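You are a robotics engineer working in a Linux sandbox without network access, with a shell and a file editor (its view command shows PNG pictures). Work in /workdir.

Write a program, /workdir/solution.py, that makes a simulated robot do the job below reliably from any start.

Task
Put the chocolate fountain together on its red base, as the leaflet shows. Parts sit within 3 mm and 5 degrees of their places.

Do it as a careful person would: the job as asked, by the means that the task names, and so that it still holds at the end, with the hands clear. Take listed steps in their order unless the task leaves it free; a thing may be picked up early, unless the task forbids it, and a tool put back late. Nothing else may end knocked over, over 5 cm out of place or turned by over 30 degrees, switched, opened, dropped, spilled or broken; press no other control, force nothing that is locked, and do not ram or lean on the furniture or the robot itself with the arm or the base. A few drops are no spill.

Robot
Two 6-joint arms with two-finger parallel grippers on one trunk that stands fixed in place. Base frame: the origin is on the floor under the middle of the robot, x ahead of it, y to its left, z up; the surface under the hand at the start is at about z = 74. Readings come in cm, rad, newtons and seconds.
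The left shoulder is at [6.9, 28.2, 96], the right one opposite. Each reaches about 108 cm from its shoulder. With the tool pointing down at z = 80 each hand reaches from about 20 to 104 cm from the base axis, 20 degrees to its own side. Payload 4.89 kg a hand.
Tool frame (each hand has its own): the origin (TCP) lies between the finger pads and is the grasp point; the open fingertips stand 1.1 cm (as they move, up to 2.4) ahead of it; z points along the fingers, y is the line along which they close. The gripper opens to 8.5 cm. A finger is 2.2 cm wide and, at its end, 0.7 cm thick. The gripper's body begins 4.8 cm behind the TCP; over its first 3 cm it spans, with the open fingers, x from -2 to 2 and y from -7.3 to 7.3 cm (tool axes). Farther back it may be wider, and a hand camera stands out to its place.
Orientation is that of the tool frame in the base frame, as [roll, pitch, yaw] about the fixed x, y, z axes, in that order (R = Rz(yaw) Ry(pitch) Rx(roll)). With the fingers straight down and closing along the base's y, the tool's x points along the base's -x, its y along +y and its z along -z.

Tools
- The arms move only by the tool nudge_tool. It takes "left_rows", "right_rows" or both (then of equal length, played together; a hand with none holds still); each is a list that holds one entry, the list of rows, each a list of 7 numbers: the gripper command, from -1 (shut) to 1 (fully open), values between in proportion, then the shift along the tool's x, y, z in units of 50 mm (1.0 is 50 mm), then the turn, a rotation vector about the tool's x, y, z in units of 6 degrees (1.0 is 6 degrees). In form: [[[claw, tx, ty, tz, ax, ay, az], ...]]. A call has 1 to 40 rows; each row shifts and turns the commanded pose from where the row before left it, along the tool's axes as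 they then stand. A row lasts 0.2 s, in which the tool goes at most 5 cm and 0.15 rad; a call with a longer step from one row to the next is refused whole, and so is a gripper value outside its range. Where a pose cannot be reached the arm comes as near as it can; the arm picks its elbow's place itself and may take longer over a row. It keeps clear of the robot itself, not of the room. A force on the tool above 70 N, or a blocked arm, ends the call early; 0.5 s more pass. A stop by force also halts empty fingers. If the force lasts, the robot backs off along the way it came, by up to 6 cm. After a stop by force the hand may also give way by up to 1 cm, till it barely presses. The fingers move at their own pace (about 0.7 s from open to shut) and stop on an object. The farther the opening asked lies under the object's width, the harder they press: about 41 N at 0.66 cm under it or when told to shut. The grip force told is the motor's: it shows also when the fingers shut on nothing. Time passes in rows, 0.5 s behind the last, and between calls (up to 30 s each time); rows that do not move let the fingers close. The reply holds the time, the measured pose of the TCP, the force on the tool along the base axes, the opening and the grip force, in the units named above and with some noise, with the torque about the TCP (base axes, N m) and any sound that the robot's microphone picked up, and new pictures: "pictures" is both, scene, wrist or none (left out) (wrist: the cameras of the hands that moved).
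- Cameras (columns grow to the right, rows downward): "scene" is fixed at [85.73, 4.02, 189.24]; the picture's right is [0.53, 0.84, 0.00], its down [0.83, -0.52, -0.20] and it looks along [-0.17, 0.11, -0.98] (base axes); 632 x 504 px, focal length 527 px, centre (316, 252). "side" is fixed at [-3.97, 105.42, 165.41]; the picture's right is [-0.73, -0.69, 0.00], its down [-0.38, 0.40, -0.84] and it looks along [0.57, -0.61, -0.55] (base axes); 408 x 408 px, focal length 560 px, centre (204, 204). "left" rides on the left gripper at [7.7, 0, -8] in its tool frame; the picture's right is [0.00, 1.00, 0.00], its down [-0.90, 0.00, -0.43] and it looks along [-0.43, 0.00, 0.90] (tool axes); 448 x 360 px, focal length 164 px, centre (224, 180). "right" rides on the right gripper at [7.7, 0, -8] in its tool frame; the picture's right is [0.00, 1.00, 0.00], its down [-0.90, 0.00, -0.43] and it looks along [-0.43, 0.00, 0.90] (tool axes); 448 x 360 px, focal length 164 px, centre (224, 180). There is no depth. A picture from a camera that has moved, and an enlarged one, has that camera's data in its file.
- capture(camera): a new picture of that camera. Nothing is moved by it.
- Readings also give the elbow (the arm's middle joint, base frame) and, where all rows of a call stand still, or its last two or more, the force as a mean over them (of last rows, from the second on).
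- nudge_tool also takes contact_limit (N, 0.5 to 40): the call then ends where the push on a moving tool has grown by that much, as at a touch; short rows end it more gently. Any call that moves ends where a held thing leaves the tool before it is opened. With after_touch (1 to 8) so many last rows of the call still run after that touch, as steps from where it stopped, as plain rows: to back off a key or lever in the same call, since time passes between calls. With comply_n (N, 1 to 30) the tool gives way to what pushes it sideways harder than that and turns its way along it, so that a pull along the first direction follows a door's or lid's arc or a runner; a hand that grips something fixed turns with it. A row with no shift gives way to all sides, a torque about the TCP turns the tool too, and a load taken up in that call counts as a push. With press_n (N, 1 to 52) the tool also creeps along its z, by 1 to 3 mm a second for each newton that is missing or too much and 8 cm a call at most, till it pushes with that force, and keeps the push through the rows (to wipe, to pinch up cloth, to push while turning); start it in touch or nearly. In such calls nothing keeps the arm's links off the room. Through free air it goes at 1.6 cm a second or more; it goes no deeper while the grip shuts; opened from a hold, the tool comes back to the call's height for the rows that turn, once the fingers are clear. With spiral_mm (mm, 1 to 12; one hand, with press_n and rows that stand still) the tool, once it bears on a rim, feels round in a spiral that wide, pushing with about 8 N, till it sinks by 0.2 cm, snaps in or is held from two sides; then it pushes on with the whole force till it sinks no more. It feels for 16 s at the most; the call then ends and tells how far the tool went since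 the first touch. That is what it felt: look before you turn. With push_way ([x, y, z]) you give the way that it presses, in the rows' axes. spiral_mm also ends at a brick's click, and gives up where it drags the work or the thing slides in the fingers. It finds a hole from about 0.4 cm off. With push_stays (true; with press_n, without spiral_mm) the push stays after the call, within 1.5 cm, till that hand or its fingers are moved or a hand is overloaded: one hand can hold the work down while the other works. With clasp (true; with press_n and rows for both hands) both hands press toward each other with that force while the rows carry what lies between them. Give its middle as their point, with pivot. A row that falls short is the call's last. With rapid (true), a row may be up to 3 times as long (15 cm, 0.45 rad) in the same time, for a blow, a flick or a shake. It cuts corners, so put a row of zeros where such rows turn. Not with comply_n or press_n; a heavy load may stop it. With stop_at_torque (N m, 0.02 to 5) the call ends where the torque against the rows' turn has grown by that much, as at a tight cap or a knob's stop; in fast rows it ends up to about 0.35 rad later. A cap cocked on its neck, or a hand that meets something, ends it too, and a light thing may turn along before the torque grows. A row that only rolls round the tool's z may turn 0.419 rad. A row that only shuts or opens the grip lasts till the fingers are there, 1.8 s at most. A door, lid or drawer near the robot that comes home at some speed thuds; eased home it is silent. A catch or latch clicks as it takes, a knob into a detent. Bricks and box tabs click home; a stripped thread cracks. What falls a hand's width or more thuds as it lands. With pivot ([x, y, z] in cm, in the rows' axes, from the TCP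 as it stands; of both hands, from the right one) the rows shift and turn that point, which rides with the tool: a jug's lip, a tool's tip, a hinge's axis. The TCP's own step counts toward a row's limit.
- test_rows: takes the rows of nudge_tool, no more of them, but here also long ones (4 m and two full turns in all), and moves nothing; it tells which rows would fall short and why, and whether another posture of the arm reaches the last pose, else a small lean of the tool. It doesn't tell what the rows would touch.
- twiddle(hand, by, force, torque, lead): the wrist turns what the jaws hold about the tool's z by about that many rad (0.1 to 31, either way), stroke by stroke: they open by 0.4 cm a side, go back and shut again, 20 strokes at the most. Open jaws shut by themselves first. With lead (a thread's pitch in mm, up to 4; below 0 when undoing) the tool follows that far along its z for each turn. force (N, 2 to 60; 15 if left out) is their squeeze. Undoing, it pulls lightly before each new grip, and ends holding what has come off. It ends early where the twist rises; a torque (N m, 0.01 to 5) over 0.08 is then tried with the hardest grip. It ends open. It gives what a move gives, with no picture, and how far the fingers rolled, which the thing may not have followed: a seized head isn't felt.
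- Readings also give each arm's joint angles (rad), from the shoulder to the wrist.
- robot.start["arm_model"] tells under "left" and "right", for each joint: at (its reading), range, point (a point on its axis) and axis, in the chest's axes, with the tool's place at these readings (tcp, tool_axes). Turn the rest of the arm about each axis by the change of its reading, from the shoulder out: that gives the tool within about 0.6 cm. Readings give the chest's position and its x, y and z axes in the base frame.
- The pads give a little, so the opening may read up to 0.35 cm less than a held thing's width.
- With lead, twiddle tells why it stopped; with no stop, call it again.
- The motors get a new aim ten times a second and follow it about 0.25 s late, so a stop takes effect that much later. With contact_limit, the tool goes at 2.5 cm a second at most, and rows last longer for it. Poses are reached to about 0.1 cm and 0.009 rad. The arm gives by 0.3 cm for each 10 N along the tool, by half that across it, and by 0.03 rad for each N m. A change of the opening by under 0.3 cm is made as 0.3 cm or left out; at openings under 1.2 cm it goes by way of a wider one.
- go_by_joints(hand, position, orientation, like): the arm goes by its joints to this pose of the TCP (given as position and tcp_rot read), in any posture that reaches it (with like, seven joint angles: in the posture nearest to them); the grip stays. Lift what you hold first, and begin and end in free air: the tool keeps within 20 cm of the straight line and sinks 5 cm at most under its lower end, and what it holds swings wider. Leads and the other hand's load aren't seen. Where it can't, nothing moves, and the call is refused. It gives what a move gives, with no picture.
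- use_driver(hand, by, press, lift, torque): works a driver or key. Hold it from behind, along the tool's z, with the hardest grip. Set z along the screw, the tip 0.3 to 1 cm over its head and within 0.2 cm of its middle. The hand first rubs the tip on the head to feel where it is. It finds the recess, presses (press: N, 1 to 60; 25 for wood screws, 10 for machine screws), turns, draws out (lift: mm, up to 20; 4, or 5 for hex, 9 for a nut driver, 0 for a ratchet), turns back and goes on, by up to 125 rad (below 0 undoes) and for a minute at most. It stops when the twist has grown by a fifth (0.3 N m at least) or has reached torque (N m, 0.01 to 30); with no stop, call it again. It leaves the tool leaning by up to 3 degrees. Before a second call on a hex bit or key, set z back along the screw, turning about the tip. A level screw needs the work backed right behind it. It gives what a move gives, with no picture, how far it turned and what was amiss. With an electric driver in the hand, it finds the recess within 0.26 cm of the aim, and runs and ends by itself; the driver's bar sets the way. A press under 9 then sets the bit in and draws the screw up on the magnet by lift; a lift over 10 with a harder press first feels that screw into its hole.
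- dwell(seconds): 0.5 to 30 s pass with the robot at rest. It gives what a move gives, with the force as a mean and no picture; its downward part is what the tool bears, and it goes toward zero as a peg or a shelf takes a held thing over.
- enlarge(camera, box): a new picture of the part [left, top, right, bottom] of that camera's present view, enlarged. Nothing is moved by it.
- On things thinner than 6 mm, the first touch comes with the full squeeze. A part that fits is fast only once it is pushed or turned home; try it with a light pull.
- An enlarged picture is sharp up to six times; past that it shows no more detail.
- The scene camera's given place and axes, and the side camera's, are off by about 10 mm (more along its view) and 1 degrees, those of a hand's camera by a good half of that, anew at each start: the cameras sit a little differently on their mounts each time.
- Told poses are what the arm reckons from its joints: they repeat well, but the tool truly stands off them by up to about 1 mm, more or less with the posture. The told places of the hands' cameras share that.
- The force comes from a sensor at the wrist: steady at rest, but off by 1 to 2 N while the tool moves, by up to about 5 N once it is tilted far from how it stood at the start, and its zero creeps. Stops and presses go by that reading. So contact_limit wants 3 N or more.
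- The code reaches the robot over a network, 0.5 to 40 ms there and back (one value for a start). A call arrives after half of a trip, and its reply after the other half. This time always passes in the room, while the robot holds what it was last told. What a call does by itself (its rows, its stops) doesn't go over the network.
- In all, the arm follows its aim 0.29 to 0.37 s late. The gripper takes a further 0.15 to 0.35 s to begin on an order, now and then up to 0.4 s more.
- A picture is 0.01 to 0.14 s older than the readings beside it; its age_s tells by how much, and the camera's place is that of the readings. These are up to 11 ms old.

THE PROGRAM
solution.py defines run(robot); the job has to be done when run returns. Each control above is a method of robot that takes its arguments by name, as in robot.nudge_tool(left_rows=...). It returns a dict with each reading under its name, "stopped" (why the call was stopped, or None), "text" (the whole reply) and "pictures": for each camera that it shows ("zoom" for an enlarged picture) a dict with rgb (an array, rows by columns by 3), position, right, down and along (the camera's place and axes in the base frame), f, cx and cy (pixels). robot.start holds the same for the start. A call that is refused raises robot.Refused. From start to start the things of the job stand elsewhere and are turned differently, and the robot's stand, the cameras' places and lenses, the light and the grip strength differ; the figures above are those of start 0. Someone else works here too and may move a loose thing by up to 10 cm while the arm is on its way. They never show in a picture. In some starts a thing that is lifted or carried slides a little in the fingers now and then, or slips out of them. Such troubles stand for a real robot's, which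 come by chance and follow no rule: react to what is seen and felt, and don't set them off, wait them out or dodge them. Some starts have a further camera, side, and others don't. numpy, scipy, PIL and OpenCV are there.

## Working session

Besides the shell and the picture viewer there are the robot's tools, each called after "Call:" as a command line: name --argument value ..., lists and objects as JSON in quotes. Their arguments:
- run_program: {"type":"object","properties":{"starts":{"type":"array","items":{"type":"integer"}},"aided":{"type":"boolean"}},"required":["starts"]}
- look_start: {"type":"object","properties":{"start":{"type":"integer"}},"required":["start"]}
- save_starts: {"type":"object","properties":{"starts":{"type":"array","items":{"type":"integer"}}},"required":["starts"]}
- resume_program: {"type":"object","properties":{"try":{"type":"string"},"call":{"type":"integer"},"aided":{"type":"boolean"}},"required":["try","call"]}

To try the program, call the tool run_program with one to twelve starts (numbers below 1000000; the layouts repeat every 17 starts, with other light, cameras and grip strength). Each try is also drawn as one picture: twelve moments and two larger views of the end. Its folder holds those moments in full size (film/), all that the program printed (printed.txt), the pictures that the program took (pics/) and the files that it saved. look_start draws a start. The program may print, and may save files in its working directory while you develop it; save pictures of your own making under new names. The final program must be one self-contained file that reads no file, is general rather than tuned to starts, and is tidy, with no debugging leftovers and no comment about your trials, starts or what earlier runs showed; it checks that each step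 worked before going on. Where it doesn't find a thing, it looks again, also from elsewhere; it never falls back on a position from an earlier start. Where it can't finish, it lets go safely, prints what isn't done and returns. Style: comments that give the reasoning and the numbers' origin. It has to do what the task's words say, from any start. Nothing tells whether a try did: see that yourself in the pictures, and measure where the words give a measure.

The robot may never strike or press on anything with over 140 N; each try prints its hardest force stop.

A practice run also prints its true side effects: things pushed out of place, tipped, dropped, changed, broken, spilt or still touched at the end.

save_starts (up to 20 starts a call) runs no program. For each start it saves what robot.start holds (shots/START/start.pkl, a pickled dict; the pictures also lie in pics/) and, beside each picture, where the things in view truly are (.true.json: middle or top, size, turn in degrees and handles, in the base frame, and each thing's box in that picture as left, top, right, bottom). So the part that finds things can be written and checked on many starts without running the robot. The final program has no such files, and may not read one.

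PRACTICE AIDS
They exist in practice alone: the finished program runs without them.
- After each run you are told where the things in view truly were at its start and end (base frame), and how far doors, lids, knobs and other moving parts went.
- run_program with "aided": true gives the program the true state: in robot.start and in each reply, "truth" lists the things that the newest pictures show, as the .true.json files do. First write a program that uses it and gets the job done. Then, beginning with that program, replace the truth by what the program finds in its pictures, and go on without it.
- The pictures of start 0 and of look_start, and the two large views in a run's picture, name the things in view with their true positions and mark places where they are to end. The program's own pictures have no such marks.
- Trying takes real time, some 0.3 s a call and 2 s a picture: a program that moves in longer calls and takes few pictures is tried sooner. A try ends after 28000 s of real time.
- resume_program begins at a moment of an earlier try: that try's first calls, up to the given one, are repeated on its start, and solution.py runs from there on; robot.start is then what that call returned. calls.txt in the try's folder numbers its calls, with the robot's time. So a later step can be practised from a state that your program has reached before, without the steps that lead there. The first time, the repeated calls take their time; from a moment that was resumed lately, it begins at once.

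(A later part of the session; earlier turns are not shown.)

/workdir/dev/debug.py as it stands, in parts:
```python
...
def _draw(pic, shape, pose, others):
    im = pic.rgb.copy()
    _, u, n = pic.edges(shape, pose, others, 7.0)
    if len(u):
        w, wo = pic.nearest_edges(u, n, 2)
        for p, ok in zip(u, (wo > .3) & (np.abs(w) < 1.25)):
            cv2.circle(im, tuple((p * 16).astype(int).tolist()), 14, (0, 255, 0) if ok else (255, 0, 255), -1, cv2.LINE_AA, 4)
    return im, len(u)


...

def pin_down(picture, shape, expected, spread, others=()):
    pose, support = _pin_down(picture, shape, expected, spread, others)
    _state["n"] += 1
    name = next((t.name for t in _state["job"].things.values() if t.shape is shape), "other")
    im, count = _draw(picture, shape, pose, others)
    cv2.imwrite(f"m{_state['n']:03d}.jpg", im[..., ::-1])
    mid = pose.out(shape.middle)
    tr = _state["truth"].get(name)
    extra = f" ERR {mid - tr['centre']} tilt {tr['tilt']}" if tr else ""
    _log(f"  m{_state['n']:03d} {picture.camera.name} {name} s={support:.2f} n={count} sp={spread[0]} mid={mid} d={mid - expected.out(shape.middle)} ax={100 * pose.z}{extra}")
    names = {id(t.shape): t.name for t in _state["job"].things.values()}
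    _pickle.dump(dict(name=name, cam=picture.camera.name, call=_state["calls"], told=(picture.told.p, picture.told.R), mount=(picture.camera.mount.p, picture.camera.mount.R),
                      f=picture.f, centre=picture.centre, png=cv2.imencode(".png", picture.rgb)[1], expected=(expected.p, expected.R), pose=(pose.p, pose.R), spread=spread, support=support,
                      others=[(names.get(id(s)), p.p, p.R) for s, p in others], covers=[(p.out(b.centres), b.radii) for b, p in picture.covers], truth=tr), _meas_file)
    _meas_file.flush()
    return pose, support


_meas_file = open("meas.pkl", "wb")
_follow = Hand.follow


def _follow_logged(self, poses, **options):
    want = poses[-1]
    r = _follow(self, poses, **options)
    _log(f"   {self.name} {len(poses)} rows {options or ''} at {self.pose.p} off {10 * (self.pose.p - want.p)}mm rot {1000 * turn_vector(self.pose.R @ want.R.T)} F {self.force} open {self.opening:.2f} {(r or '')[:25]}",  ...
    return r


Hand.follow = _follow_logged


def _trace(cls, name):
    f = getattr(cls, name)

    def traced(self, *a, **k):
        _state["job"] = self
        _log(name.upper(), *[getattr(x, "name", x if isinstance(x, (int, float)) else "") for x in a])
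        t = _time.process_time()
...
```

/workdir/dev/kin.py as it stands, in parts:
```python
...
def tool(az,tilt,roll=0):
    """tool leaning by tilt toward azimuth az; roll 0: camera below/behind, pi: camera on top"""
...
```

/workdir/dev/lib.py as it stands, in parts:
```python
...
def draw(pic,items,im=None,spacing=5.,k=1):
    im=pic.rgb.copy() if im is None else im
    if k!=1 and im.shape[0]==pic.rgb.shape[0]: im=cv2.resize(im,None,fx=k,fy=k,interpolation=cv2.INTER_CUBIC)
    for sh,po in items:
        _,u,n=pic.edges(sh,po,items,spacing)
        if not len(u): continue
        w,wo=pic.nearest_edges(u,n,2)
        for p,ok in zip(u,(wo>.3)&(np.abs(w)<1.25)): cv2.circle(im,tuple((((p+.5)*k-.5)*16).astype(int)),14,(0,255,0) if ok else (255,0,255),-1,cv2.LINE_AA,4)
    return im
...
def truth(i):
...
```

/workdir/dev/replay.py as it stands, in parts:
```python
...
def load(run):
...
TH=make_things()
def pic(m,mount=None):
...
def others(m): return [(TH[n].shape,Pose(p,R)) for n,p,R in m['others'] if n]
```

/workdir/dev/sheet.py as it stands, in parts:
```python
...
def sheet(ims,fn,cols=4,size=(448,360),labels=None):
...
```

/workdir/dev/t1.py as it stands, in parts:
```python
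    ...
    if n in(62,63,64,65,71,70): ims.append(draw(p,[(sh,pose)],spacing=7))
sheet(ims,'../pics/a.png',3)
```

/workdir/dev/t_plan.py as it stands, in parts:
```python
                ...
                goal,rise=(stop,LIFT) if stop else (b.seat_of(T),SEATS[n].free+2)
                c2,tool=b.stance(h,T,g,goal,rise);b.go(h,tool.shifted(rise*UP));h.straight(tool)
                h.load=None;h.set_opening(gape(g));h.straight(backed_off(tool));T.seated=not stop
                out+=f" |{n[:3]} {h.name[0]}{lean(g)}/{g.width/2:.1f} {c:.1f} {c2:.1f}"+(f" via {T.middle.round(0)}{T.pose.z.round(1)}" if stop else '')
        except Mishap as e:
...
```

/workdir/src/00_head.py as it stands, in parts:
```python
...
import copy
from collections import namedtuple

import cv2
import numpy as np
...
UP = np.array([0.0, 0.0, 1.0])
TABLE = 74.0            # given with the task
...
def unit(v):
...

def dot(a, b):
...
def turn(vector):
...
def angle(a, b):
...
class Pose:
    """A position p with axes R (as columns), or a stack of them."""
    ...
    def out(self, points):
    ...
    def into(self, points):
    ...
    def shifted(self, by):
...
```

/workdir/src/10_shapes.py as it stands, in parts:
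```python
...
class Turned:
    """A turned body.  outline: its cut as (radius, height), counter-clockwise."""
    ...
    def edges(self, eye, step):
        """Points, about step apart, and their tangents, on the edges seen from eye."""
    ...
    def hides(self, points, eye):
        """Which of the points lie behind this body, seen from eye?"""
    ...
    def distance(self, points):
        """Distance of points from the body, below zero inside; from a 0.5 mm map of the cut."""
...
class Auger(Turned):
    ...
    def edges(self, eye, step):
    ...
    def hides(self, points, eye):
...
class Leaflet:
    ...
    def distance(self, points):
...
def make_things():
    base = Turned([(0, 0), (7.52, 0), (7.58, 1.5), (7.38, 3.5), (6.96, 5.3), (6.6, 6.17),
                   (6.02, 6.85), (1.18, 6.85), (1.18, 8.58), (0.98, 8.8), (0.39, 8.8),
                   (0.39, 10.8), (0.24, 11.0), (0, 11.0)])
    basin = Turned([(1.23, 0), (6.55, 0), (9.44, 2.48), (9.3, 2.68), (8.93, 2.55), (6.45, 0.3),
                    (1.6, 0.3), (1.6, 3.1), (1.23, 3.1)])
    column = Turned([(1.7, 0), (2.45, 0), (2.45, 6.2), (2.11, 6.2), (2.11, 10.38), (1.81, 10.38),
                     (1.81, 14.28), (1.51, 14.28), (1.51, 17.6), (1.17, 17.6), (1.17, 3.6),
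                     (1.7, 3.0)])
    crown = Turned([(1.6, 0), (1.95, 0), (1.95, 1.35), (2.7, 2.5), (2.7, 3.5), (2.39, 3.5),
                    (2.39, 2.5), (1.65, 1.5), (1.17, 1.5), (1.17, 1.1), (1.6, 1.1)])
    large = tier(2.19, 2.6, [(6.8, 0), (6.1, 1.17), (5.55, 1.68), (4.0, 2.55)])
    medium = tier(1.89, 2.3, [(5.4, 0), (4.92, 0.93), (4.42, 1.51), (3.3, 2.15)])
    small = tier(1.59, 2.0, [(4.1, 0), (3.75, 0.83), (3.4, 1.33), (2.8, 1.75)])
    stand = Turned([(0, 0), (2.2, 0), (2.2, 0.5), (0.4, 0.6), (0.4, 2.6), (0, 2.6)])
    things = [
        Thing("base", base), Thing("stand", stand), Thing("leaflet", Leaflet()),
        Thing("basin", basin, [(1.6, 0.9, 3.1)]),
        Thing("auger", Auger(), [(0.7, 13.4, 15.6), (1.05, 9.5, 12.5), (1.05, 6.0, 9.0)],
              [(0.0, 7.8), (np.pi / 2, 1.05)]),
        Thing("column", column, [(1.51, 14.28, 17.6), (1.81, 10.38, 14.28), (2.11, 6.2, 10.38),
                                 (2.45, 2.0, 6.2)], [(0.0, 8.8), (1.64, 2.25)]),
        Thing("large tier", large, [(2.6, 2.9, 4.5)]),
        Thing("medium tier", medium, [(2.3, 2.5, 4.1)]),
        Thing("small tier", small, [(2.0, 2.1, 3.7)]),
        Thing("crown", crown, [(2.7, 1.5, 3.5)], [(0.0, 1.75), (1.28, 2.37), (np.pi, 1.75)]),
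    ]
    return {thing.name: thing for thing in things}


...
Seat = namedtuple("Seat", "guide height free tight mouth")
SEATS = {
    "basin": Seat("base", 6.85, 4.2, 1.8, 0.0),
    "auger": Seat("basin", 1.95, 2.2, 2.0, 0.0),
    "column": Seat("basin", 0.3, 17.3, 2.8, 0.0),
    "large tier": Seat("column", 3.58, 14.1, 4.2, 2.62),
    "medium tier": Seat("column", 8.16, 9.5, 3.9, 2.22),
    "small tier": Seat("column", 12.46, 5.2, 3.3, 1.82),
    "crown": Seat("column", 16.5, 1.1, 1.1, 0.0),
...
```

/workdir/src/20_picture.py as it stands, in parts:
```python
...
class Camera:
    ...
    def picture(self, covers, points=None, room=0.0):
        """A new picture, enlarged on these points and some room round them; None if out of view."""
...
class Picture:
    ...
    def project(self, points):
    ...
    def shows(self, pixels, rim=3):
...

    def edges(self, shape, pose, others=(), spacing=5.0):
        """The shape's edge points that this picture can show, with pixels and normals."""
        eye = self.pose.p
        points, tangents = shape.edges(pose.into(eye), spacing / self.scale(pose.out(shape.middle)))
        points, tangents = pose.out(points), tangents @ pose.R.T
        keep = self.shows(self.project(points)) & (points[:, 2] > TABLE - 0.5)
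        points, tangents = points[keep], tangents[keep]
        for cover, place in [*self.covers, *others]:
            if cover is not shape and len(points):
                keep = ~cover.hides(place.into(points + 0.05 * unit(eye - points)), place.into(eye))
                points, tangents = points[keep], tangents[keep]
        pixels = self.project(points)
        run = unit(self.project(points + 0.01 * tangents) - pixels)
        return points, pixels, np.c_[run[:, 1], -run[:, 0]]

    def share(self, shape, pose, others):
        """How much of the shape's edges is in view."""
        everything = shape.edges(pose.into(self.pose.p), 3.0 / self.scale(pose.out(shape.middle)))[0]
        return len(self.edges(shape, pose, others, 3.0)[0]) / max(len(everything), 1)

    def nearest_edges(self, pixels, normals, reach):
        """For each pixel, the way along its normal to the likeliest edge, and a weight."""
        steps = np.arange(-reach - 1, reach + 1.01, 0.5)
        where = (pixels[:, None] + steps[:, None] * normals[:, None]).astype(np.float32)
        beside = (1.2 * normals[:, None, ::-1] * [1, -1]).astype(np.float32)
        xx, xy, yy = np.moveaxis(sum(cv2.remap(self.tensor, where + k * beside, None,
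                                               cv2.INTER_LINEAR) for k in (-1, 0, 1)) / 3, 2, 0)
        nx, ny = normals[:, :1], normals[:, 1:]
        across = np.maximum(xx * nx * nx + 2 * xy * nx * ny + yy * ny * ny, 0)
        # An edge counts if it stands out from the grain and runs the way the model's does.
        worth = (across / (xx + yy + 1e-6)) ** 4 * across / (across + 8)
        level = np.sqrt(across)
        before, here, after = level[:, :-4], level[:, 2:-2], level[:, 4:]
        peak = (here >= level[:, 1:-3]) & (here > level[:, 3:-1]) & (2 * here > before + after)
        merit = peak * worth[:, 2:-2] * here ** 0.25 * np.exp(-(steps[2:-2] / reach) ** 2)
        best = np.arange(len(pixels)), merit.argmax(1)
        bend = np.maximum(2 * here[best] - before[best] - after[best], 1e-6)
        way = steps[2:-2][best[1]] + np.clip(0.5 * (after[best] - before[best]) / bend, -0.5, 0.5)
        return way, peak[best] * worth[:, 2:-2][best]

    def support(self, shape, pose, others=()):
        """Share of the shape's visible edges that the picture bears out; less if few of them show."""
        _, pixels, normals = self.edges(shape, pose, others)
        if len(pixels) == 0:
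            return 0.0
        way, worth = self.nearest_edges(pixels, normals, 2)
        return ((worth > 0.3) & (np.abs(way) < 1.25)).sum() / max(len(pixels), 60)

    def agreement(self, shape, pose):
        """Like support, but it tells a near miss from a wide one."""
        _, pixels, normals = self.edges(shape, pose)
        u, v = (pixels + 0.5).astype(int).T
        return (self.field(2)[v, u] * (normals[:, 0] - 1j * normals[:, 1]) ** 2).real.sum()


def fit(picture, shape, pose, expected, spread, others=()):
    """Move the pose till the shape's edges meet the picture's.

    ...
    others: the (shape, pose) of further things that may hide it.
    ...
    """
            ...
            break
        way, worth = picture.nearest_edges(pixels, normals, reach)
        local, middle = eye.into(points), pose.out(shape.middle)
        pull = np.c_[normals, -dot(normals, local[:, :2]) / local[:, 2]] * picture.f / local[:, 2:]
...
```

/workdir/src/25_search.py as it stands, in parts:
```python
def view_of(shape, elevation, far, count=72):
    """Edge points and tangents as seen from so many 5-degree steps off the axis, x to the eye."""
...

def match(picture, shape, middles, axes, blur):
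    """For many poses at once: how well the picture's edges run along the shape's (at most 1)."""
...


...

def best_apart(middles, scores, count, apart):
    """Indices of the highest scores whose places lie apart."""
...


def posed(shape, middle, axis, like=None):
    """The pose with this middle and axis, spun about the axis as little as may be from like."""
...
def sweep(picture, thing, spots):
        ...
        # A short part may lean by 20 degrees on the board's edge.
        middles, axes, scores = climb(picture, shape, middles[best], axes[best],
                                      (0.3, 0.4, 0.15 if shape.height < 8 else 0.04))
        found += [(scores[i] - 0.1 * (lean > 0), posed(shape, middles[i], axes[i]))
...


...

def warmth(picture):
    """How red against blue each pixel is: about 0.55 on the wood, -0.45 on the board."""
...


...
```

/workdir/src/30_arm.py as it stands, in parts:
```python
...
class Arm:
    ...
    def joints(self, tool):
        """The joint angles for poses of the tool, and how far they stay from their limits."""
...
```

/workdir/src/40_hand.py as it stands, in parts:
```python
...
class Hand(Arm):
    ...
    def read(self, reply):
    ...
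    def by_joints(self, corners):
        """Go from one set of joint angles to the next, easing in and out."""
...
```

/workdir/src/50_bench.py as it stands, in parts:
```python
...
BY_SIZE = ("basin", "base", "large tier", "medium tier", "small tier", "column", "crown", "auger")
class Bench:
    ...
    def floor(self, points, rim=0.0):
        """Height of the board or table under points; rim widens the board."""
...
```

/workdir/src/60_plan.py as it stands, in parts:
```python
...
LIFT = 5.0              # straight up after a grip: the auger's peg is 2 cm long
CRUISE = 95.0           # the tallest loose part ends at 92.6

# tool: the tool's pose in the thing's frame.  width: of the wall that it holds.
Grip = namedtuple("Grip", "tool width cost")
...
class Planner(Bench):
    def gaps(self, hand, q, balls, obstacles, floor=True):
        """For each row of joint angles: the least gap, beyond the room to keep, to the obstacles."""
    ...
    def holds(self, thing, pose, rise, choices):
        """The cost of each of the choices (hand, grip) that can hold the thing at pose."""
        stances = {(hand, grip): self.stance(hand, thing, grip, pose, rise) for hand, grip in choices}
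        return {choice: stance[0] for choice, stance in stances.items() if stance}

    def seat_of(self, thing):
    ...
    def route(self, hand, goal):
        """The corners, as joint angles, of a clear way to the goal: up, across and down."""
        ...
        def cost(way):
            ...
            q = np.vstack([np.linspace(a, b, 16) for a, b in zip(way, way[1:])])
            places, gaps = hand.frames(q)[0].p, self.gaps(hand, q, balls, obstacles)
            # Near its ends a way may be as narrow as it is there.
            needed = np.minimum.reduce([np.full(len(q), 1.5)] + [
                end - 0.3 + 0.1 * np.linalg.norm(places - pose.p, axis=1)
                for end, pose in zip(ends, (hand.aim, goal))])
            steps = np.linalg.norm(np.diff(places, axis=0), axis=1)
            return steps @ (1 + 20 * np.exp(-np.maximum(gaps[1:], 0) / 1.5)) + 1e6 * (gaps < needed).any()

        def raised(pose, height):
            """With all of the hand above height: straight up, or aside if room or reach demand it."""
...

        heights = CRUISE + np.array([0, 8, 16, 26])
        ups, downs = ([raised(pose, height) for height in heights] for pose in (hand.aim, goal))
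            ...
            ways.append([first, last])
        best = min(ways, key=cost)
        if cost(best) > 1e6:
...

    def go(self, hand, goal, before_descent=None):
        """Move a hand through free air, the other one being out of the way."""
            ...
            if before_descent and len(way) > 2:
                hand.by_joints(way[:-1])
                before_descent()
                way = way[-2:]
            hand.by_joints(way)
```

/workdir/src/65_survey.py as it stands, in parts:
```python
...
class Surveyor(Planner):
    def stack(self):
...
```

View /workdir/pics/b.png

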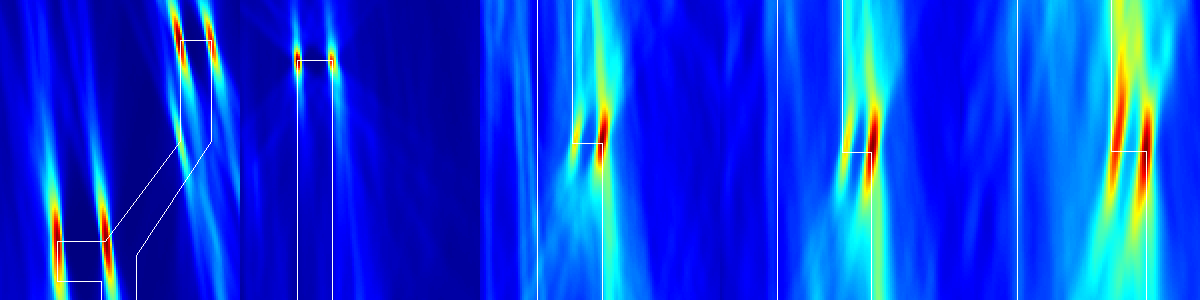

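View /workdir/pics/a.png

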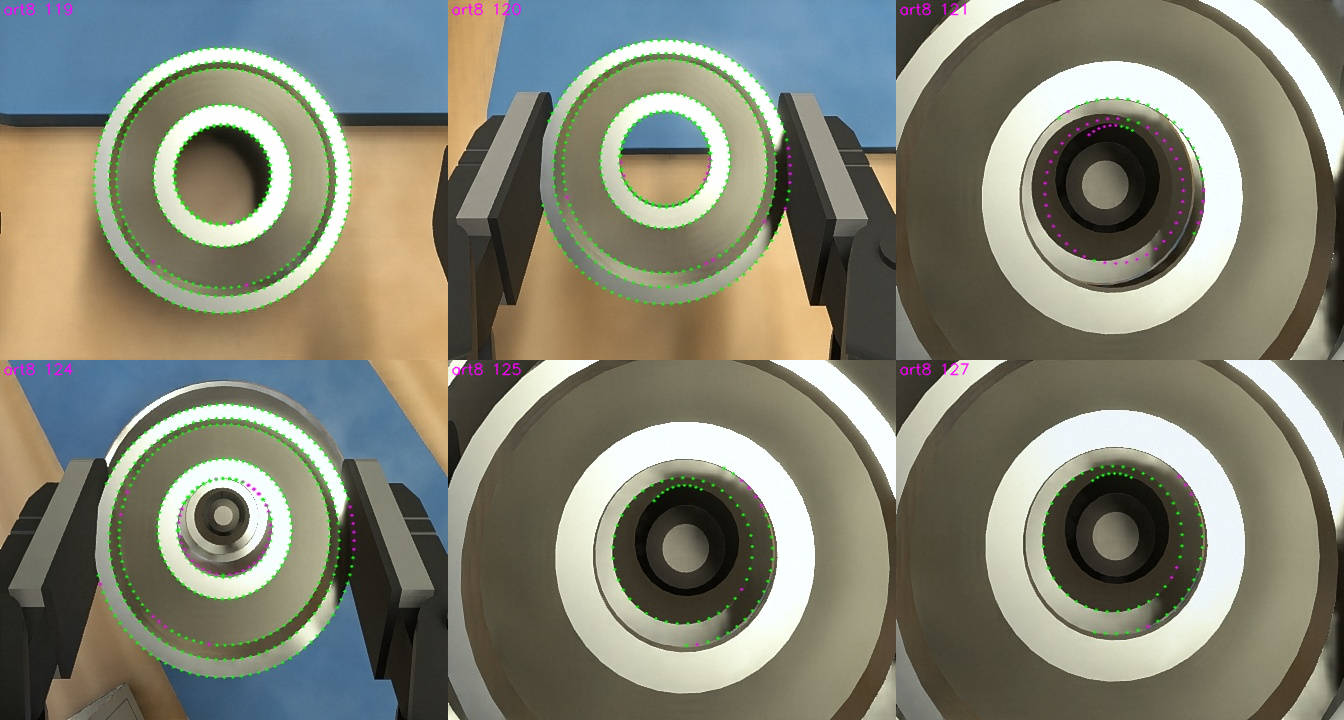

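```bash
cd /workdir && cp -r src /tmp/src_v1 && python3 - <<'E'
s=open('src/20_picture.py').read()
old=s[s.index("    def edges(self, shape, pose, others=(), spacing=5.0):"):s.index("    def share(self")]
new='''    def edges(self, shape, pose, others=(), spacing=5.0):
        """Points and tangents of those of the shape's edges that this picture can show."""
        eye = self.pose.p
        points, tangents = shape.edges(pose.into(eye), spacing / self.scale(pose.out(shape.middle)))
        points, tangents = pose.out(points), tangents @ pose.R.T
        keep = self.shows(self.project(points)) & (points[:, 2] > TABLE - 0.5)
        points, tangents = points[keep], tangents[keep]
        for cover, place in [*self.covers, *others]:
            if cover is not shape and len(points):
                keep = ~cover.hides(place.into(points + 0.05 * unit(eye - points)), place.into(eye))
                points, tangents = points[keep], tangents[keep]
        return points, tangents

    def trace(self, points, tangents):
        """The pixels of edge points, and the edges' normals there."""
        pixels = self.project(points)
        run = unit(self.project(points + 0.01 * tangents) - pixels)
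        return pixels, np.c_[run[:, 1], -run[:, 0]]

'''
s=s.replace(old,new)
s=s.replace("_, pixels, normals = self.edges(shape, pose, others)","pixels, normals = self.trace(*self.edges(shape, pose, others))")
s=s.replace("_, pixels, normals = self.edges(shape, pose)","pixels, normals = self.trace(*self.edges(shape, pose))")
old=s[s.index("def fit(picture"):s.index("        way, worth = picture.nearest_edges(pixels, normals, reach)\n        local")]
new='''def fit(picture, shape, pose, expected, spread, others, reaches):
    """Move the pose till the shape's edges meet the picture's.

    spread: how far it may be from expected: sideways and in height (cm), and in lean (rad).
    others: the (shape, pose) of further things that may hide it.
    Gauss-Newton, with the edges sought anew in each round, as far as reaches (pixels) tell.
    """
    spread = np.array([spread[0], spread[0], spread[1]] + [spread[2]] * 3)
    eye = picture.pose
    points, tangents = picture.edges(shape, pose, others)
    own_points, own_tangents = pose.into(points), tangents @ pose.R
    for reach in reaches if len(points) > 5 else ():
        points = pose.out(own_points)
        pixels, normals = picture.trace(points, own_tangents @ pose.R.T)
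'''
s=s.replace(old,new)
open('src/20_picture.py','w').write(s)

s=open('src/25_search.py').read()
old=s[s.index("def match(picture"):s.index("def best_apart")]
new='''def alignment(picture, points, tangents, poses, blur):
    """For each of many poses: how well the picture's edges run along these (at most 1)."""
    field, eye, scores = picture.field(blur), picture.pose, []
    points, tangents = np.float32(points), np.float32(tangents)
    for first in range(0, len(poses.p), 1000):
        some = poses[first:first + 1000]
        frames = np.float32(some.R.transpose(0, 2, 1) @ eye.R)
        local, run = points @ frames + np.float32(eye.into(some.p))[:, None], tangents @ frames
        depth = np.maximum(local[..., 2], 1.0)
        x, y = local[..., 0] / depth, local[..., 1] / depth
        way = ((run[..., 0] - x * run[..., 2]) + 1j * (y * run[..., 2] - run[..., 1])) ** 2
        u = np.clip(x * picture.f + (picture.centre[0] + 0.5), 0, picture.size[0] - 1)
        v = np.clip(y * picture.f + (picture.centre[1] + 0.5), 0, picture.size[1] - 1)
        scores.append(-((field[v.astype(int), u.astype(int)] * way).real / (np.abs(way) + 1e-9)).mean(1))
    return np.concatenate(scores)


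def match(picture, shape, middles, axes, blur):
    """The alignment of a shape in plain view, with any of these middles and axes."""
    to_eye = picture.pose.p - middles
    elevations = np.arccos(np.clip(dot(unit(to_eye), axes), -0.9999, 0.9999)) // np.radians(5)
    beside = unit(np.cross(axes, to_eye))
    poses = Pose(middles, np.stack([np.cross(beside, axes), beside, axes], -1))
    far = np.median(np.linalg.norm(to_eye, axis=1))
    scores = np.zeros(len(middles))
    for elevation in np.unique(elevations):
        chosen = elevations == elevation
        scores[chosen] = alignment(picture, *view_of(shape.rough, elevation, far), poses[chosen], blur)
    return scores


def climb(rate, middles, axes, spread, scale, rounds=5, tries=24):
    """Improve each pose, as rate scores it, by ever smaller random steps, at first as large as spread."""
    random = np.random.default_rng(0)
    every = np.arange(len(middles))
    for size in 0.65 ** np.arange(rounds):
        steps = size * random.normal(size=(len(middles), tries, 6))
        steps[:, 0] = 0
        new_middles = middles[:, None] + steps[..., :3] * [spread[0], spread[0], spread[1]]
        new_axes = unit(axes[:, None] + steps[..., 3:] * spread[2])
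        scores = rate(new_middles.reshape(-1, 3), new_axes.reshape(-1, 3),
                      min(0.5 * size * spread[0] * scale, 5)).reshape(-1, tries)
        best = every, scores.argmax(1)
        middles, axes = new_middles[best], new_axes[best]
    return middles, axes, scores[best]


'''
s=s.replace(old,new)
s=s.replace('''        middles, axes, scores = climb(picture, shape, middles[best], axes[best],
                                      (0.3, 0.4, 0.15 if shape.height < 8 else 0.04))''','''        middles, axes, scores = climb(partial(match, picture, shape), middles[best], axes[best],
                                      (0.3, 0.4, 0.15 if shape.height < 8 else 0.04), picture.scale(spots[0]))''')
old=s[s.index("def pin_down"):s.index("def warmth")]
new='''def pin_down(picture, shape, expected, spread, others=()):
    """Find a shape near where it is expected.  Returns its pose and the picture's support of it."""
    def rate(middles, axes, blur):
        return alignment(picture, points[some] - middle, tangents[some],
                         Pose(middles, turn(np.cross(expected.z, axes))), blur)

    def refined(pose, reaches):
        if shape.has_spin:
            spun = [pose @ Pose([0, 0, 0], turn(spin * UP)) for spin in np.arange(16) * np.pi / 8]
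            pose = max(spun, key=lambda p: picture.agreement(shape, p))
        pose = fit(picture, shape, pose, expected, spread, others, reaches)
        return picture.support(shape, pose, others), pose

    middle = expected.out(shape.middle)
    scale = picture.scale(middle)
    points, tangents = picture.edges(shape.rough, expected, others)
    if len(points) < 10:
        return expected, 0.0
    some = np.linspace(0, len(points) - 1, 100).astype(int)
    steps = np.random.default_rng(0).normal(size=(int(np.clip(5000 * spread[0], 1000, 6000)), 6))
    middles = middle + steps[:, :3] * [spread[0], spread[0], 0.6 * spread[1]]
    axes = unit(expected.z + steps[:, 3:] * 0.6 * spread[2])
    reach = np.clip(0.2 * spread[0], 0.06, 0.25)
    best = best_apart(middles, rate(middles, axes, min(0.6 * reach * scale, 6)), 24, reach)
    middles, axes, scores = climb(rate, middles[best], axes[best],
                                  (reach, 0.4 * spread[1], 0.4 * spread[2]), scale, 7)
    starts = [posed(shape, middles[i], axes[i], expected) for i in best_apart(middles, scores, 3, 0.12)]
    results = [refined(pose, reaches) for pose in starts + [expected]
               for reaches in ((6, 4, 3, 2, 2), (2, 2, 2))]
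    # Close edges can be taken for their neighbours, which shows as a wrong distance.
    _, pose = max(results, key=lambda result: result[0])
    sight = pose.out(shape.middle) - picture.pose.p
    results += [refined(pose.shifted(share * sight), (3, 2, 2, 2)) for share in (-0.016, -0.008, 0, 0.008, 0.016)]
    support, pose = max(results, key=lambda result: result[0])
    return pose, support


'''
s=s.replace(old,new)
open('src/25_search.py','w').write(s)
s=open('src/00_head.py').read()
s=s.replace("from collections import namedtuple\n","from collections import namedtuple\nfrom functools import partial\n")
open('src/00_head.py','w').write(s)
for f in ('dev/lib.py','dev/debug.py'):
    s=open(f).read()
    s=s.replace("_,u,n=pic.edges(sh,po,items,spacing)","u,n=pic.trace(*pic.edges(sh,po,items,spacing))").replace("_, u, n = pic.edges(shape, pose, others, 7.0)","u, n = pic.trace(*pic.edges(shape, pose, others, 7.0))")
    open(f,'w').write(s)
s=open('src/10_shapes.py').read()
s=s.replace('''(2.45, 0), (2.45, 6.2), (2.11, 6.2), (2.11, 10.38), (1.81, 10.38),
                     (1.81, 14.28), (1.51, 14.28), (1.51, 17.6), (1.17, 17.6), (1.17, 3.6),''','''(2.45, 0), (2.45, 6.2), (2.11, 6.2), (2.11, 10.4), (1.81, 10.4),
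                     (1.81, 14.3), (1.51, 14.3), (1.51, 17.6), (1.16, 17.6), (1.16, 3.6),''').replace("(1.51, 14.28, 17.6), (1.81, 10.38, 14.28), (2.11, 6.2, 10.38)","(1.51, 14.3, 17.6), (1.81, 10.4, 14.3), (2.11, 6.2, 10.4)")
s=s.replace('Seat("base", 6.85, 4.2, 1.8, 0.0)','Seat("base", 7.0, 4.0, 1.7, 0.0)').replace('Seat("basin", 1.95, 2.2, 2.0, 0.0)','Seat("basin", 1.8, 2.2, 2.1, 0.0)').replace('Seat("basin", 0.3, 17.3, 2.8, 0.0)','Seat("basin", 0.4, 17.0, 2.8, 0.0)')
s=s.replace('3.58, 14.1, 4.2','3.55, 14.1, 4.2').replace('8.16, 9.5','8.15, 9.5').replace('12.46, 5.2','12.45, 5.2')
open('src/10_shapes.py','w').write(s)
E
cd dev; cat > t2.py <<'E'
from replay import *
import collections
from multiprocessing import Pool
def one(a):
    run,n,m=a
    p=pic(m);sh=TH[m['name']].shape;t=time.time()
    pose,s=pin_down(p,sh,Pose(*m['expected']),m['spread'],others(m))
    old=Pose(*m['pose'])
    return run,n,m['name'],m['support'],s,old.out(sh.middle)-m['truth']['centre'],pose.out(sh.middle)-m['truth']['centre'],np.degrees(angle(pose.z,UP))-m['truth']['tilt'],time.time()-t
if __name__=='__main__':
    jobs=[(r,n+1,m) for r in sys.argv[1:] for n,m in enumerate(load(r)) if n>40 and m['name'] in TH and m['truth'] and m['cam']!='scene']
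    R=Pool(2).map(one,jobs)
    for name in BY_SIZE:
        r=[x for x in R if x[2]==name and np.linalg.norm(x[6])<1]
        if r: print(name,len(r),'support',np.percentile([x[3] for x in r],[0,10,50]).round(2),np.percentile([x[4] for x in r],[0,10,50]).round(2),'z rms',np.std([x[5][2] for x in r]).round(3),np.std([x[6][2] for x in r]).round(3),'tilt',np.abs([x[7] for x in r]).max().round(2),'t',np.mean([x[8] for x in r]).round(2))
    for x in R:
        if x[4]<.6 or x[4]<x[3]-.04 or np.abs(x[6]).max()>.25: print(x[0],x[1],x[2],round(x[3],2),round(x[4],2),x[5].round(2),x[6].round(2))
E
OMP_NUM_THREADS=1 python3 t2.py 008_start0 008_start8 008_start2 008_start5
```

```text
basin 58 support [0.75 0.8  0.89] [0.75 0.8  0.9 ] z rms 0.028 0.028 tilt 0.84 t 0.59
base 12 support [0.81 0.81 0.88] [0.83 0.83 0.9 ] z rms 0.021 0.021 tilt 0.12 t 0.41
large tier 13 support [0.9  0.91 0.94] [0.91 0.91 0.94] z rms 0.058 0.059 tilt 0.44 t 0.42
medium tier 16 support [0.88 0.9  0.95] [0.89 0.9  0.95] z rms 0.038 0.038 tilt 0.36 t 0.42
small tier 16 support [0.82 0.83 0.93] [0.83 0.83 0.93] z rms 0.055 0.054 tilt 0.52 t 0.46
column 75 support [0.38 0.71 0.8 ] [0.5  0.71 0.81] z rms 0.098 0.131 tilt 0.72 t 0.55
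crown 15 support [0.87 0.89 0.93] [0.88 0.89 0.93] z rms 0.06 0.06 tilt 0.45 t 0.55
auger 27 support [0.72 0.77 0.81] [0.75 0.78 0.83] z rms 0.079 0.084 tilt 0.54 t 1.36
008_start0 44 basin 0.06 0.04 [ 7.34 -0.13 -0.32] [ 7.47 -0.49  0.08]
008_start0 73 column 0.87 0.87 [-0.   -0.04  0.01] [-0.01 -0.07  0.29]
008_start0 107 column 0.76 0.83 [-0.12  0.06  0.15] [-0.14  0.08  0.27]
008_start0 123 column 0.75 0.78 [-0.16  0.05  0.15] [-0.22  0.12  0.51]
008_start0 131 column 0.79 0.79 [-0.08  0.    0.05] [-0.15  0.06  0.39]
008_start0 159 medium tier 0.94 0.94 [-0.26  0.03 -0.05] [-0.26  0.03 -0.05]
008_start0 161 medium tier 0.95 0.95 [-0.27 -0.04 -0.04] [-0.27 -0.04 -0.04]
008_start0 178 column 0.84 0.79 [-0.05  0.16 -0.11] [-0.04  0.15 -0.1 ]
008_start8 42 column 0.81 0.81 [0.19 0.26 0.23] [0.21 0.27 0.24]
008_start8 78 column 0.77 0.82 [0.01 0.06 0.05] [-0.04  0.02  0.25]
008_start8 121 column 0.38 0.58 [-0.05  0.11 -0.2 ] [ 0.07 -0.05 -0.18]
008_start8 125 column 0.88 0.77 [ 0.1  -0.05 -0.05] [ 0.1  -0.05 -0.05]
008_start8 127 column 0.91 0.69 [ 0.1  -0.05 -0.07] [ 0.1  -0.05 -0.05]
008_start8 129 column 0.92 0.5 [ 0.08 -0.06 -0.05] [ 0.1  -0.07 -0.19]
008_start2 65 column 0.23 0.23 [-0.24  0.02  2.3 ] [0.19 0.34 2.31]
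008_start2 66 column 0.31 0.3 [0.08 1.04 1.65] [ 0.46 -0.    2.41]
008_start2 67 column 0.13 0.12 [0.17 1.06 4.8 ] [-0.12  1.21  4.87]
008_start2 68 column 0.16 0.17 [-0.69  1.12  4.31] [-0.82  1.13  4.56]
008_start2 69 column 0.13 0.15 [0.12 1.25 5.04] [0.23 1.23 5.12]
008_start2 70 column 0.21 0.19 [-0.87  1.25  4.48] [-0.82  1.36  4.93]
008_start2 71 column 0.11 0.14 [-0.43  1.63  4.96] [-0.59  1.59  5.15]
008_start2 72 column 0.21 0.18 [-0.58  0.61  5.29] [-0.6   1.09  6.01]
```

```bash
cd /workdir/dev; cat > t3.py <<'E'
from replay import *
ims=[];lab=[]
def show(m,pose,tag):
    p=pic(m);sh=TH[m['name']].shape;im=p.rgb.copy()
    u,n=p.trace(*p.edges(sh,pose,others(m),6.));w,wo=p.nearest_edges(u,n,2)
    for q,ok in zip(u,(wo>.3)&(np.abs(w)<1.25)): cv2.circle(im,tuple((q*16).astype(int).tolist()),14,(0,255,0) if ok else (255,0,255),-1,cv2.LINE_AA,4)
    ims.append(im);lab.append(f"{tag} s={p.support(sh,pose,others(m)):.2f} dz={pose.out(sh.middle)[2]-m['truth']['centre'][2]:.2f}")
if __name__=='__main__':
  for run,n in [('008_start0',73),('008_start0',123),('008_start8',129)]:
    m=load(run)[n-1];p=pic(m);sh=TH[m['name']].shape
    show(m,pin_down(p,sh,Pose(*m['expected']),m['spread'],others(m))[0],n)
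  for run,n in [('008_start0',73),('008_start0',123),('008_start8',129)]:
    m=load(run)[n-1];p=pic(m);sh=TH[m['name']].shape
    e=Pose(*m['pose']);e=posed(sh,np.r_[e.out(sh.middle)[:2],m['truth']['centre'][2]],UP)
    show(m,fit(p,sh,e,e,(.3,.01,.01),others(m),(6,4,3,2,2)),n)
  sheet(ims,'../pics/a.png',3,labels=lab)
E
python3 t3.py
```

```text
(no output)
```

View /workdir/pics/a.png

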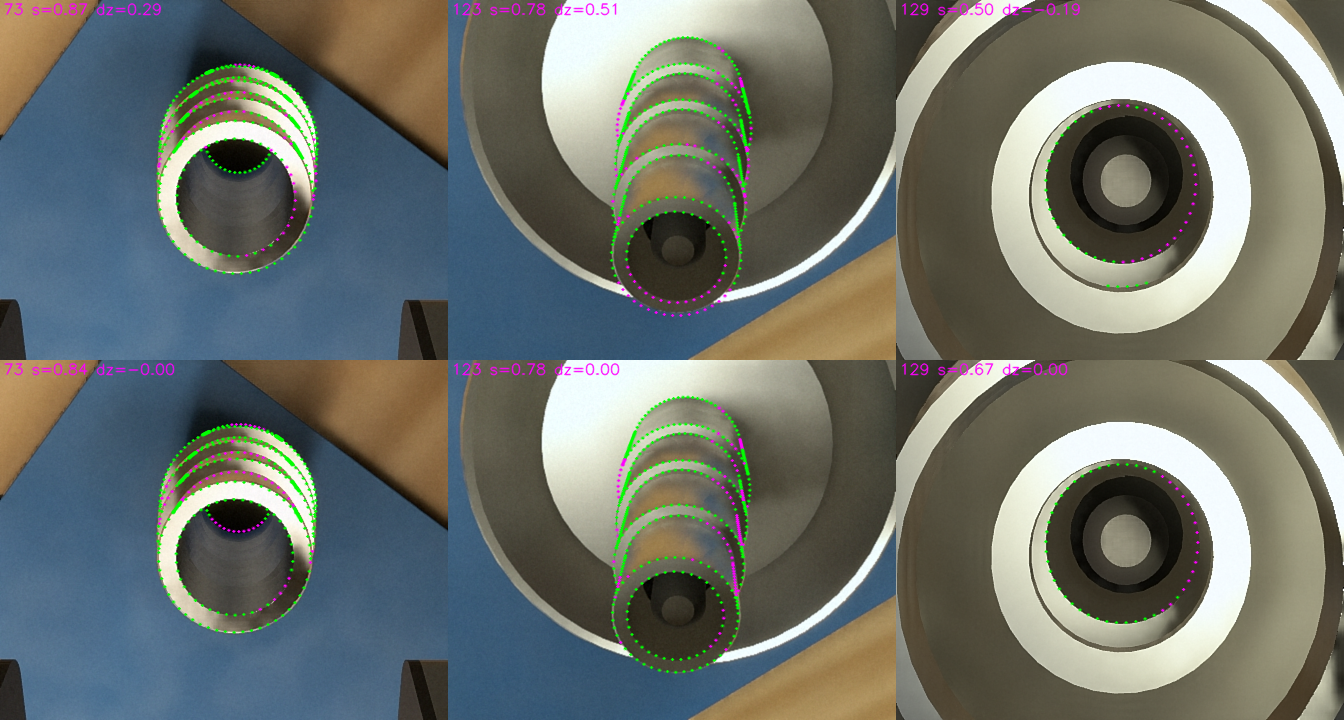

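```bash
cd /workdir && python3 - <<'E'
s=open('src/20_picture.py').read()
old=s[s.index("        eye = self.pose.p\n        points, tangents = shape.edges(pose.into(eye), spacing"):s.index("        for cover, place in [*self.covers, *others]:")]
new='''        eye, step = self.pose.p, 0.6 * spacing / self.scale(pose.out(shape.middle))
        points, tangents = shape.edges(pose.into(eye), step)
        points, tangents = pose.out(points), tangents @ pose.R.T
        # Thin them out to an even spacing in the picture, so that foreshortened edges count less.
        pixels = self.project(points)
        lengths = np.linalg.norm(self.project(points + step * tangents) - pixels, axis=1) / spacing
        keep = np.diff(np.floor(np.cumsum(np.minimum(lengths, 1))), prepend=0) > 0
        keep &= self.shows(pixels) & (points[:, 2] > TABLE - 0.5)
        points, tangents = points[keep], tangents[keep]
'''
s=s.replace(old,new)
old=s[s.index("    def share(self"):s.index("    def nearest_edges")]
s=s.replace(old,'''    def share(self, shape, pose, others):
        """How much of the shape's edges is in view, of what would be if nothing hid or cut them."""
        whole = copy.copy(self)
        whole.covers, whole.centre, whole.size = [], self.centre + 5000, self.size + 10000
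        return len(self.edges(shape, pose, others, 2.0)[0]) / max(len(whole.edges(shape, pose, (), 2.0)[0]), 1)

''')
open('src/20_picture.py','w').write(s)
s=open('src/10_shapes.py').read()
old=s[s.index("    column = Turned("):s.index("    crown = Turned(")]
s=s.replace(old,'''    column = Turned([(1.7, 0), (2.47, 0), (2.46, 6.2), (2.15, 6.2), (2.12, 10.4), (1.85, 10.4),
                     (1.82, 14.3), (1.54, 14.3), (1.5, 17.6), (1.16, 17.6), (1.16, 3.6), (1.7, 3.0)])
''')
open('src/10_shapes.py','w').write(s)
E
cd dev; sed -i 's/for name in BY_SIZE:/for name in ["basin","small tier","column","auger"]:/; s/if x\[4\]<.6 or/if x[3]>.35 and (x[4]<.6 or/; s/>.25: print/>.25): print/' t2.py;  OMP_NUM_THREADS=1 python3 t2.py 008_start0 008_start8 008_start2 008_start5
sed -e "s/^for name,rr,zz in .*/for name,rr,zz in [('column',np.arange(.6,3.0,.02),np.arange(6,0,-.04)),('column',np.arange(.6,3.0,.02),np.arange(2,-1,-.02))]:/" hough2.py > h3.py; python3 h3.py
```

```text
basin 58 support [0.75 0.8  0.89] [0.74 0.8  0.89] z rms 0.028 0.028 tilt 0.85 t 0.69
small tier 16 support [0.82 0.83 0.93] [0.81 0.84 0.93] z rms 0.055 0.057 tilt 0.52 t 0.56
column 75 support [0.38 0.71 0.8 ] [0.77 0.83 0.9 ] z rms 0.098 0.08 tilt 0.57 t 0.63
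auger 27 support [0.72 0.77 0.81] [0.75 0.78 0.84] z rms 0.079 0.078 tilt 0.48 t 1.59
008_start0 159 medium tier 0.94 0.92 [-0.26  0.03 -0.05] [-0.26  0.04 -0.05]
008_start0 161 medium tier 0.95 0.93 [-0.27 -0.04 -0.04] [-0.27 -0.04 -0.04]
008_start0 167 column 0.83 0.77 [ 0.04  0.15 -0.17] [ 0.04  0.15 -0.13]Traceback (most recent call last):
  File "/workdir/dev/h3.py", line 26, in <module>
    h,k=hough(ms,name,rr,zz);im=cv2.applyColorMap(np.uint8(255*(h/h.max())**1.5),cv2.COLORMAP_JET)[...,::-1]
        ~~~~~^^^^^^^^^^^^^^^
  File "/workdir/dev/h3.py", line 13, in hough
    pose=fit(p,sh,posed(sh,mid,pose.z),posed(sh,mid,UP),(.3,.001,.003),others(m))
TypeError: fit() missing 1 required positional argument: 'reaches'
```

```bash
cd /workdir && python3 - <<'E'
s=open('src/60_plan.py').read()
s=s.replace('''        stances = {(hand, grip): self.stance(hand, thing, grip, pose, rise) for hand, grip in choices}
        return {choice: stance[0] for choice, stance in stances.items() if stance}
''','''        costs = {}
        for hand, grip in choices:
            # Held far from its middle, a lying part swings down between the pads.
            lever = abs(grip.tool.p[2] - thing.shape.middle[2]) * np.sin(angle(pose.z, UP))
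            stance = lever < 5.0 and self.stance(hand, thing, grip, pose, rise)
            if stance:
                costs[hand, grip] = stance[0] + 0.25 * lever
        return costs
''')
s=s.replace('''CRUISE = 95.0           # the tallest loose part ends at 92.6
''','''CRUISE = 95.0           # the tallest loose part ends at 92.6
CARRY = 82.0            # the flat ones end at 80
''')
s=s.replace('''            return steps @ (1 + 20 * np.exp(-np.maximum(gaps[1:], 0) / 1.5)) + 1e6 * (gaps < needed).any()
''','''            price = 1 + 20 * np.exp(-np.maximum(gaps, 0) / 1.5)
            if hand.load:       # should it fall, the lower the better
                price += 0.15 * ((tools @ hand.held @ Pose(hand.load.shape.middle)).p[:, 2] - TABLE)
            return steps @ price[1:] + 1e6 * (gaps < needed).any()
''')
s=s.replace('''            places, gaps = hand.frames(q)[0].p, self.gaps(hand, q, balls, obstacles)
            # Near''','''            tools, gaps = hand.frames(q)[0], self.gaps(hand, q, balls, obstacles)
            # Near''').replace("np.linalg.norm(places - pose.p, axis=1)","np.linalg.norm(tools.p - pose.p, axis=1)").replace("steps = np.linalg.norm(np.diff(places, axis=0), axis=1)","steps = np.linalg.norm(np.diff(tools.p, axis=0), axis=1)")
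old=s[s.index("        heights = CRUISE + np.array([0, 8, 16, 26])"):s.index("        best = min(ways, key=cost)")]
new='''        heights = [CARRY, CARRY + 6] * bool(hand.load) + [CRUISE, CRUISE + 8, CRUISE + 16, CRUISE + 26]
        ups, downs = ([raised(pose, height) for height in heights] for pose in (hand.aim, goal))
        ways = [[first, up, down, last] for up in ups for down in downs]
        ways += [[first, up, (up + down) / 2 - [0, 0.3, 0, 0, 0, 0], down, last] for up, down in zip(ups, downs)]
        back = (hand.aim.p - goal.p) * [1, 1, 0]
        if np.linalg.norm(back) < 16:
            ways.append([first, last])
        if hand.load:
            # To a high goal a load may stay low, and rise beside the stack.
            for far in (9, 14, 19):
                beside = goal.shifted(min(far, np.linalg.norm(back)) * unit(back))
                low = beside.shifted(min(hand.frames(ups[0])[0].p[0, 2] - goal.p[2], 0) * UP)
                (high, low), slack = hand.joints(Pose([beside.p, low.p], [goal.R] * 2))
                if slack.min() > 0:
                    ways += [[first, ups[0], high, last], [first, ups[0], low, high, last]]
'''
s=s.replace(old,new)
s=s.replace('''                hand.by_joints(way[:-1])
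                before_descent()
                way = way[-2:]
            hand.by_joints(way)
''','''                hand.by_joints(way[:-1])
                before_descent()
                way = way[-2:]
            hand.by_joints(way)
''')
open('src/60_plan.py','w').write(s)
s=open('dev/t_plan.py').read()
s=s.replace("c2,tool=b.stance(h,T,g,goal,rise);b.go(h,tool.shifted(rise*UP))","c2,tool=b.stance(h,T,g,goal,rise);W=h.frames(np.array(b.route(h,tool.shifted(rise*UP))))[0].p;out+=' '+'>'.join(f'{w[2]:.0f}' for w in W)*(n in('column','large tier'));b.go(h,tool.shifted(rise*UP))")
s=s.replace("""out+=f" |{n[:3]} {h""","""out+=(n=='column')*f" |{n[:3]} {h""")
open('dev/t_plan.py','w').write(s)
E
cd dev; (OMP_NUM_THREADS=1 python3 t_plan.py 2 3 5 0 > /tmp/a.txt &  OMP_NUM_THREADS=1 python3 t_plan.py 11 14 15 16 > /tmp/b.txt; wait); cat /tmp/a.txt /tmp/b.txt; python3 - <<'E'
from lib import *
for i in (2,3,5,11,14,15):
    t=truth(i);print(i,t['column']['centre'],t['base']['centre'],t['board']['centre'][:2],pickle.load(open(f'survey{i}.pkl','rb'))['column'].round(2))
E
```

```text
2   82>86>110>110 |col r50/2.1 0.2 0.3 85>87>116>107>107    151s cpu 25
3   82>86>110>110 |col r-60/2.1 0.4 0.6 85>87>115>107>107    154s cpu 25
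5   82>86>86>83 |col r-100/2.1 0.2 0.1 via [ 69. -12.  77.][ 0.9 -0.5 -0.1] 83>86>110>110 |col r-60/2.1 0.1 0.4 85>87>116>107>107    164s cpu 37
0   97>99>119>119 |col r20/1.5 0.1 0.4 85>87>117>107>107    148s cpu 25
11   82>86>86>83 |col r-110/2.1 0.4 0.1 via [70. -9. 77.][ 0.9 -0.5 -0.1] 83>86>110>110 |col r-60/2.1 0.2 0.5 85>87>116>107>107    169s cpu 39
14   82>86>110>110 |col r-50/2.1 0.3 0.5 85>87>116>107>107    155s cpu 25
15   82>86>86>83 |col r-100/2.1 0.2 0.1 via [ 67. -10.  77.][ 0.9  0.5 -0.1] 83>86>110>110 |col r-60/2.1 0.2 0.5 85>87>116>107>107    169s cpu 42
16   97>99>119>119 |col r30/1.5 0.1 0.3 85>87>119>107>107    149s cpu 23
2 [59.6, -51.1, 76.3] [68.5, 3.3, 80.5] [61.5, 5.0] [ 0.07 -0.99 -0.08]
3 [88.7, -39.0, 76.3] [66.6, 16.4, 80.5] [66.2, 15.3] [ 0.34 -0.94 -0.04]
5 [95.9, -26.1, 76.2] [66.5, 10.0, 80.5] [66.5, 10.0] [ 1.   -0.01 -0.07]
11 [96.5, -7.5, 76.2] [70.8, 12.7, 80.5] [66.5, 15.0] [ 1.   -0.05 -0.07]
14 [78.4, -44.8, 76.3] [69.8, 11.1, 80.5] [66.5, 10.0] [ 0.   -1.   -0.07]
15 [95.3, -23.0, 76.2] [69.9, 12.6, 80.5] [66.2, 11.0] [ 1.   -0.03 -0.08]
```

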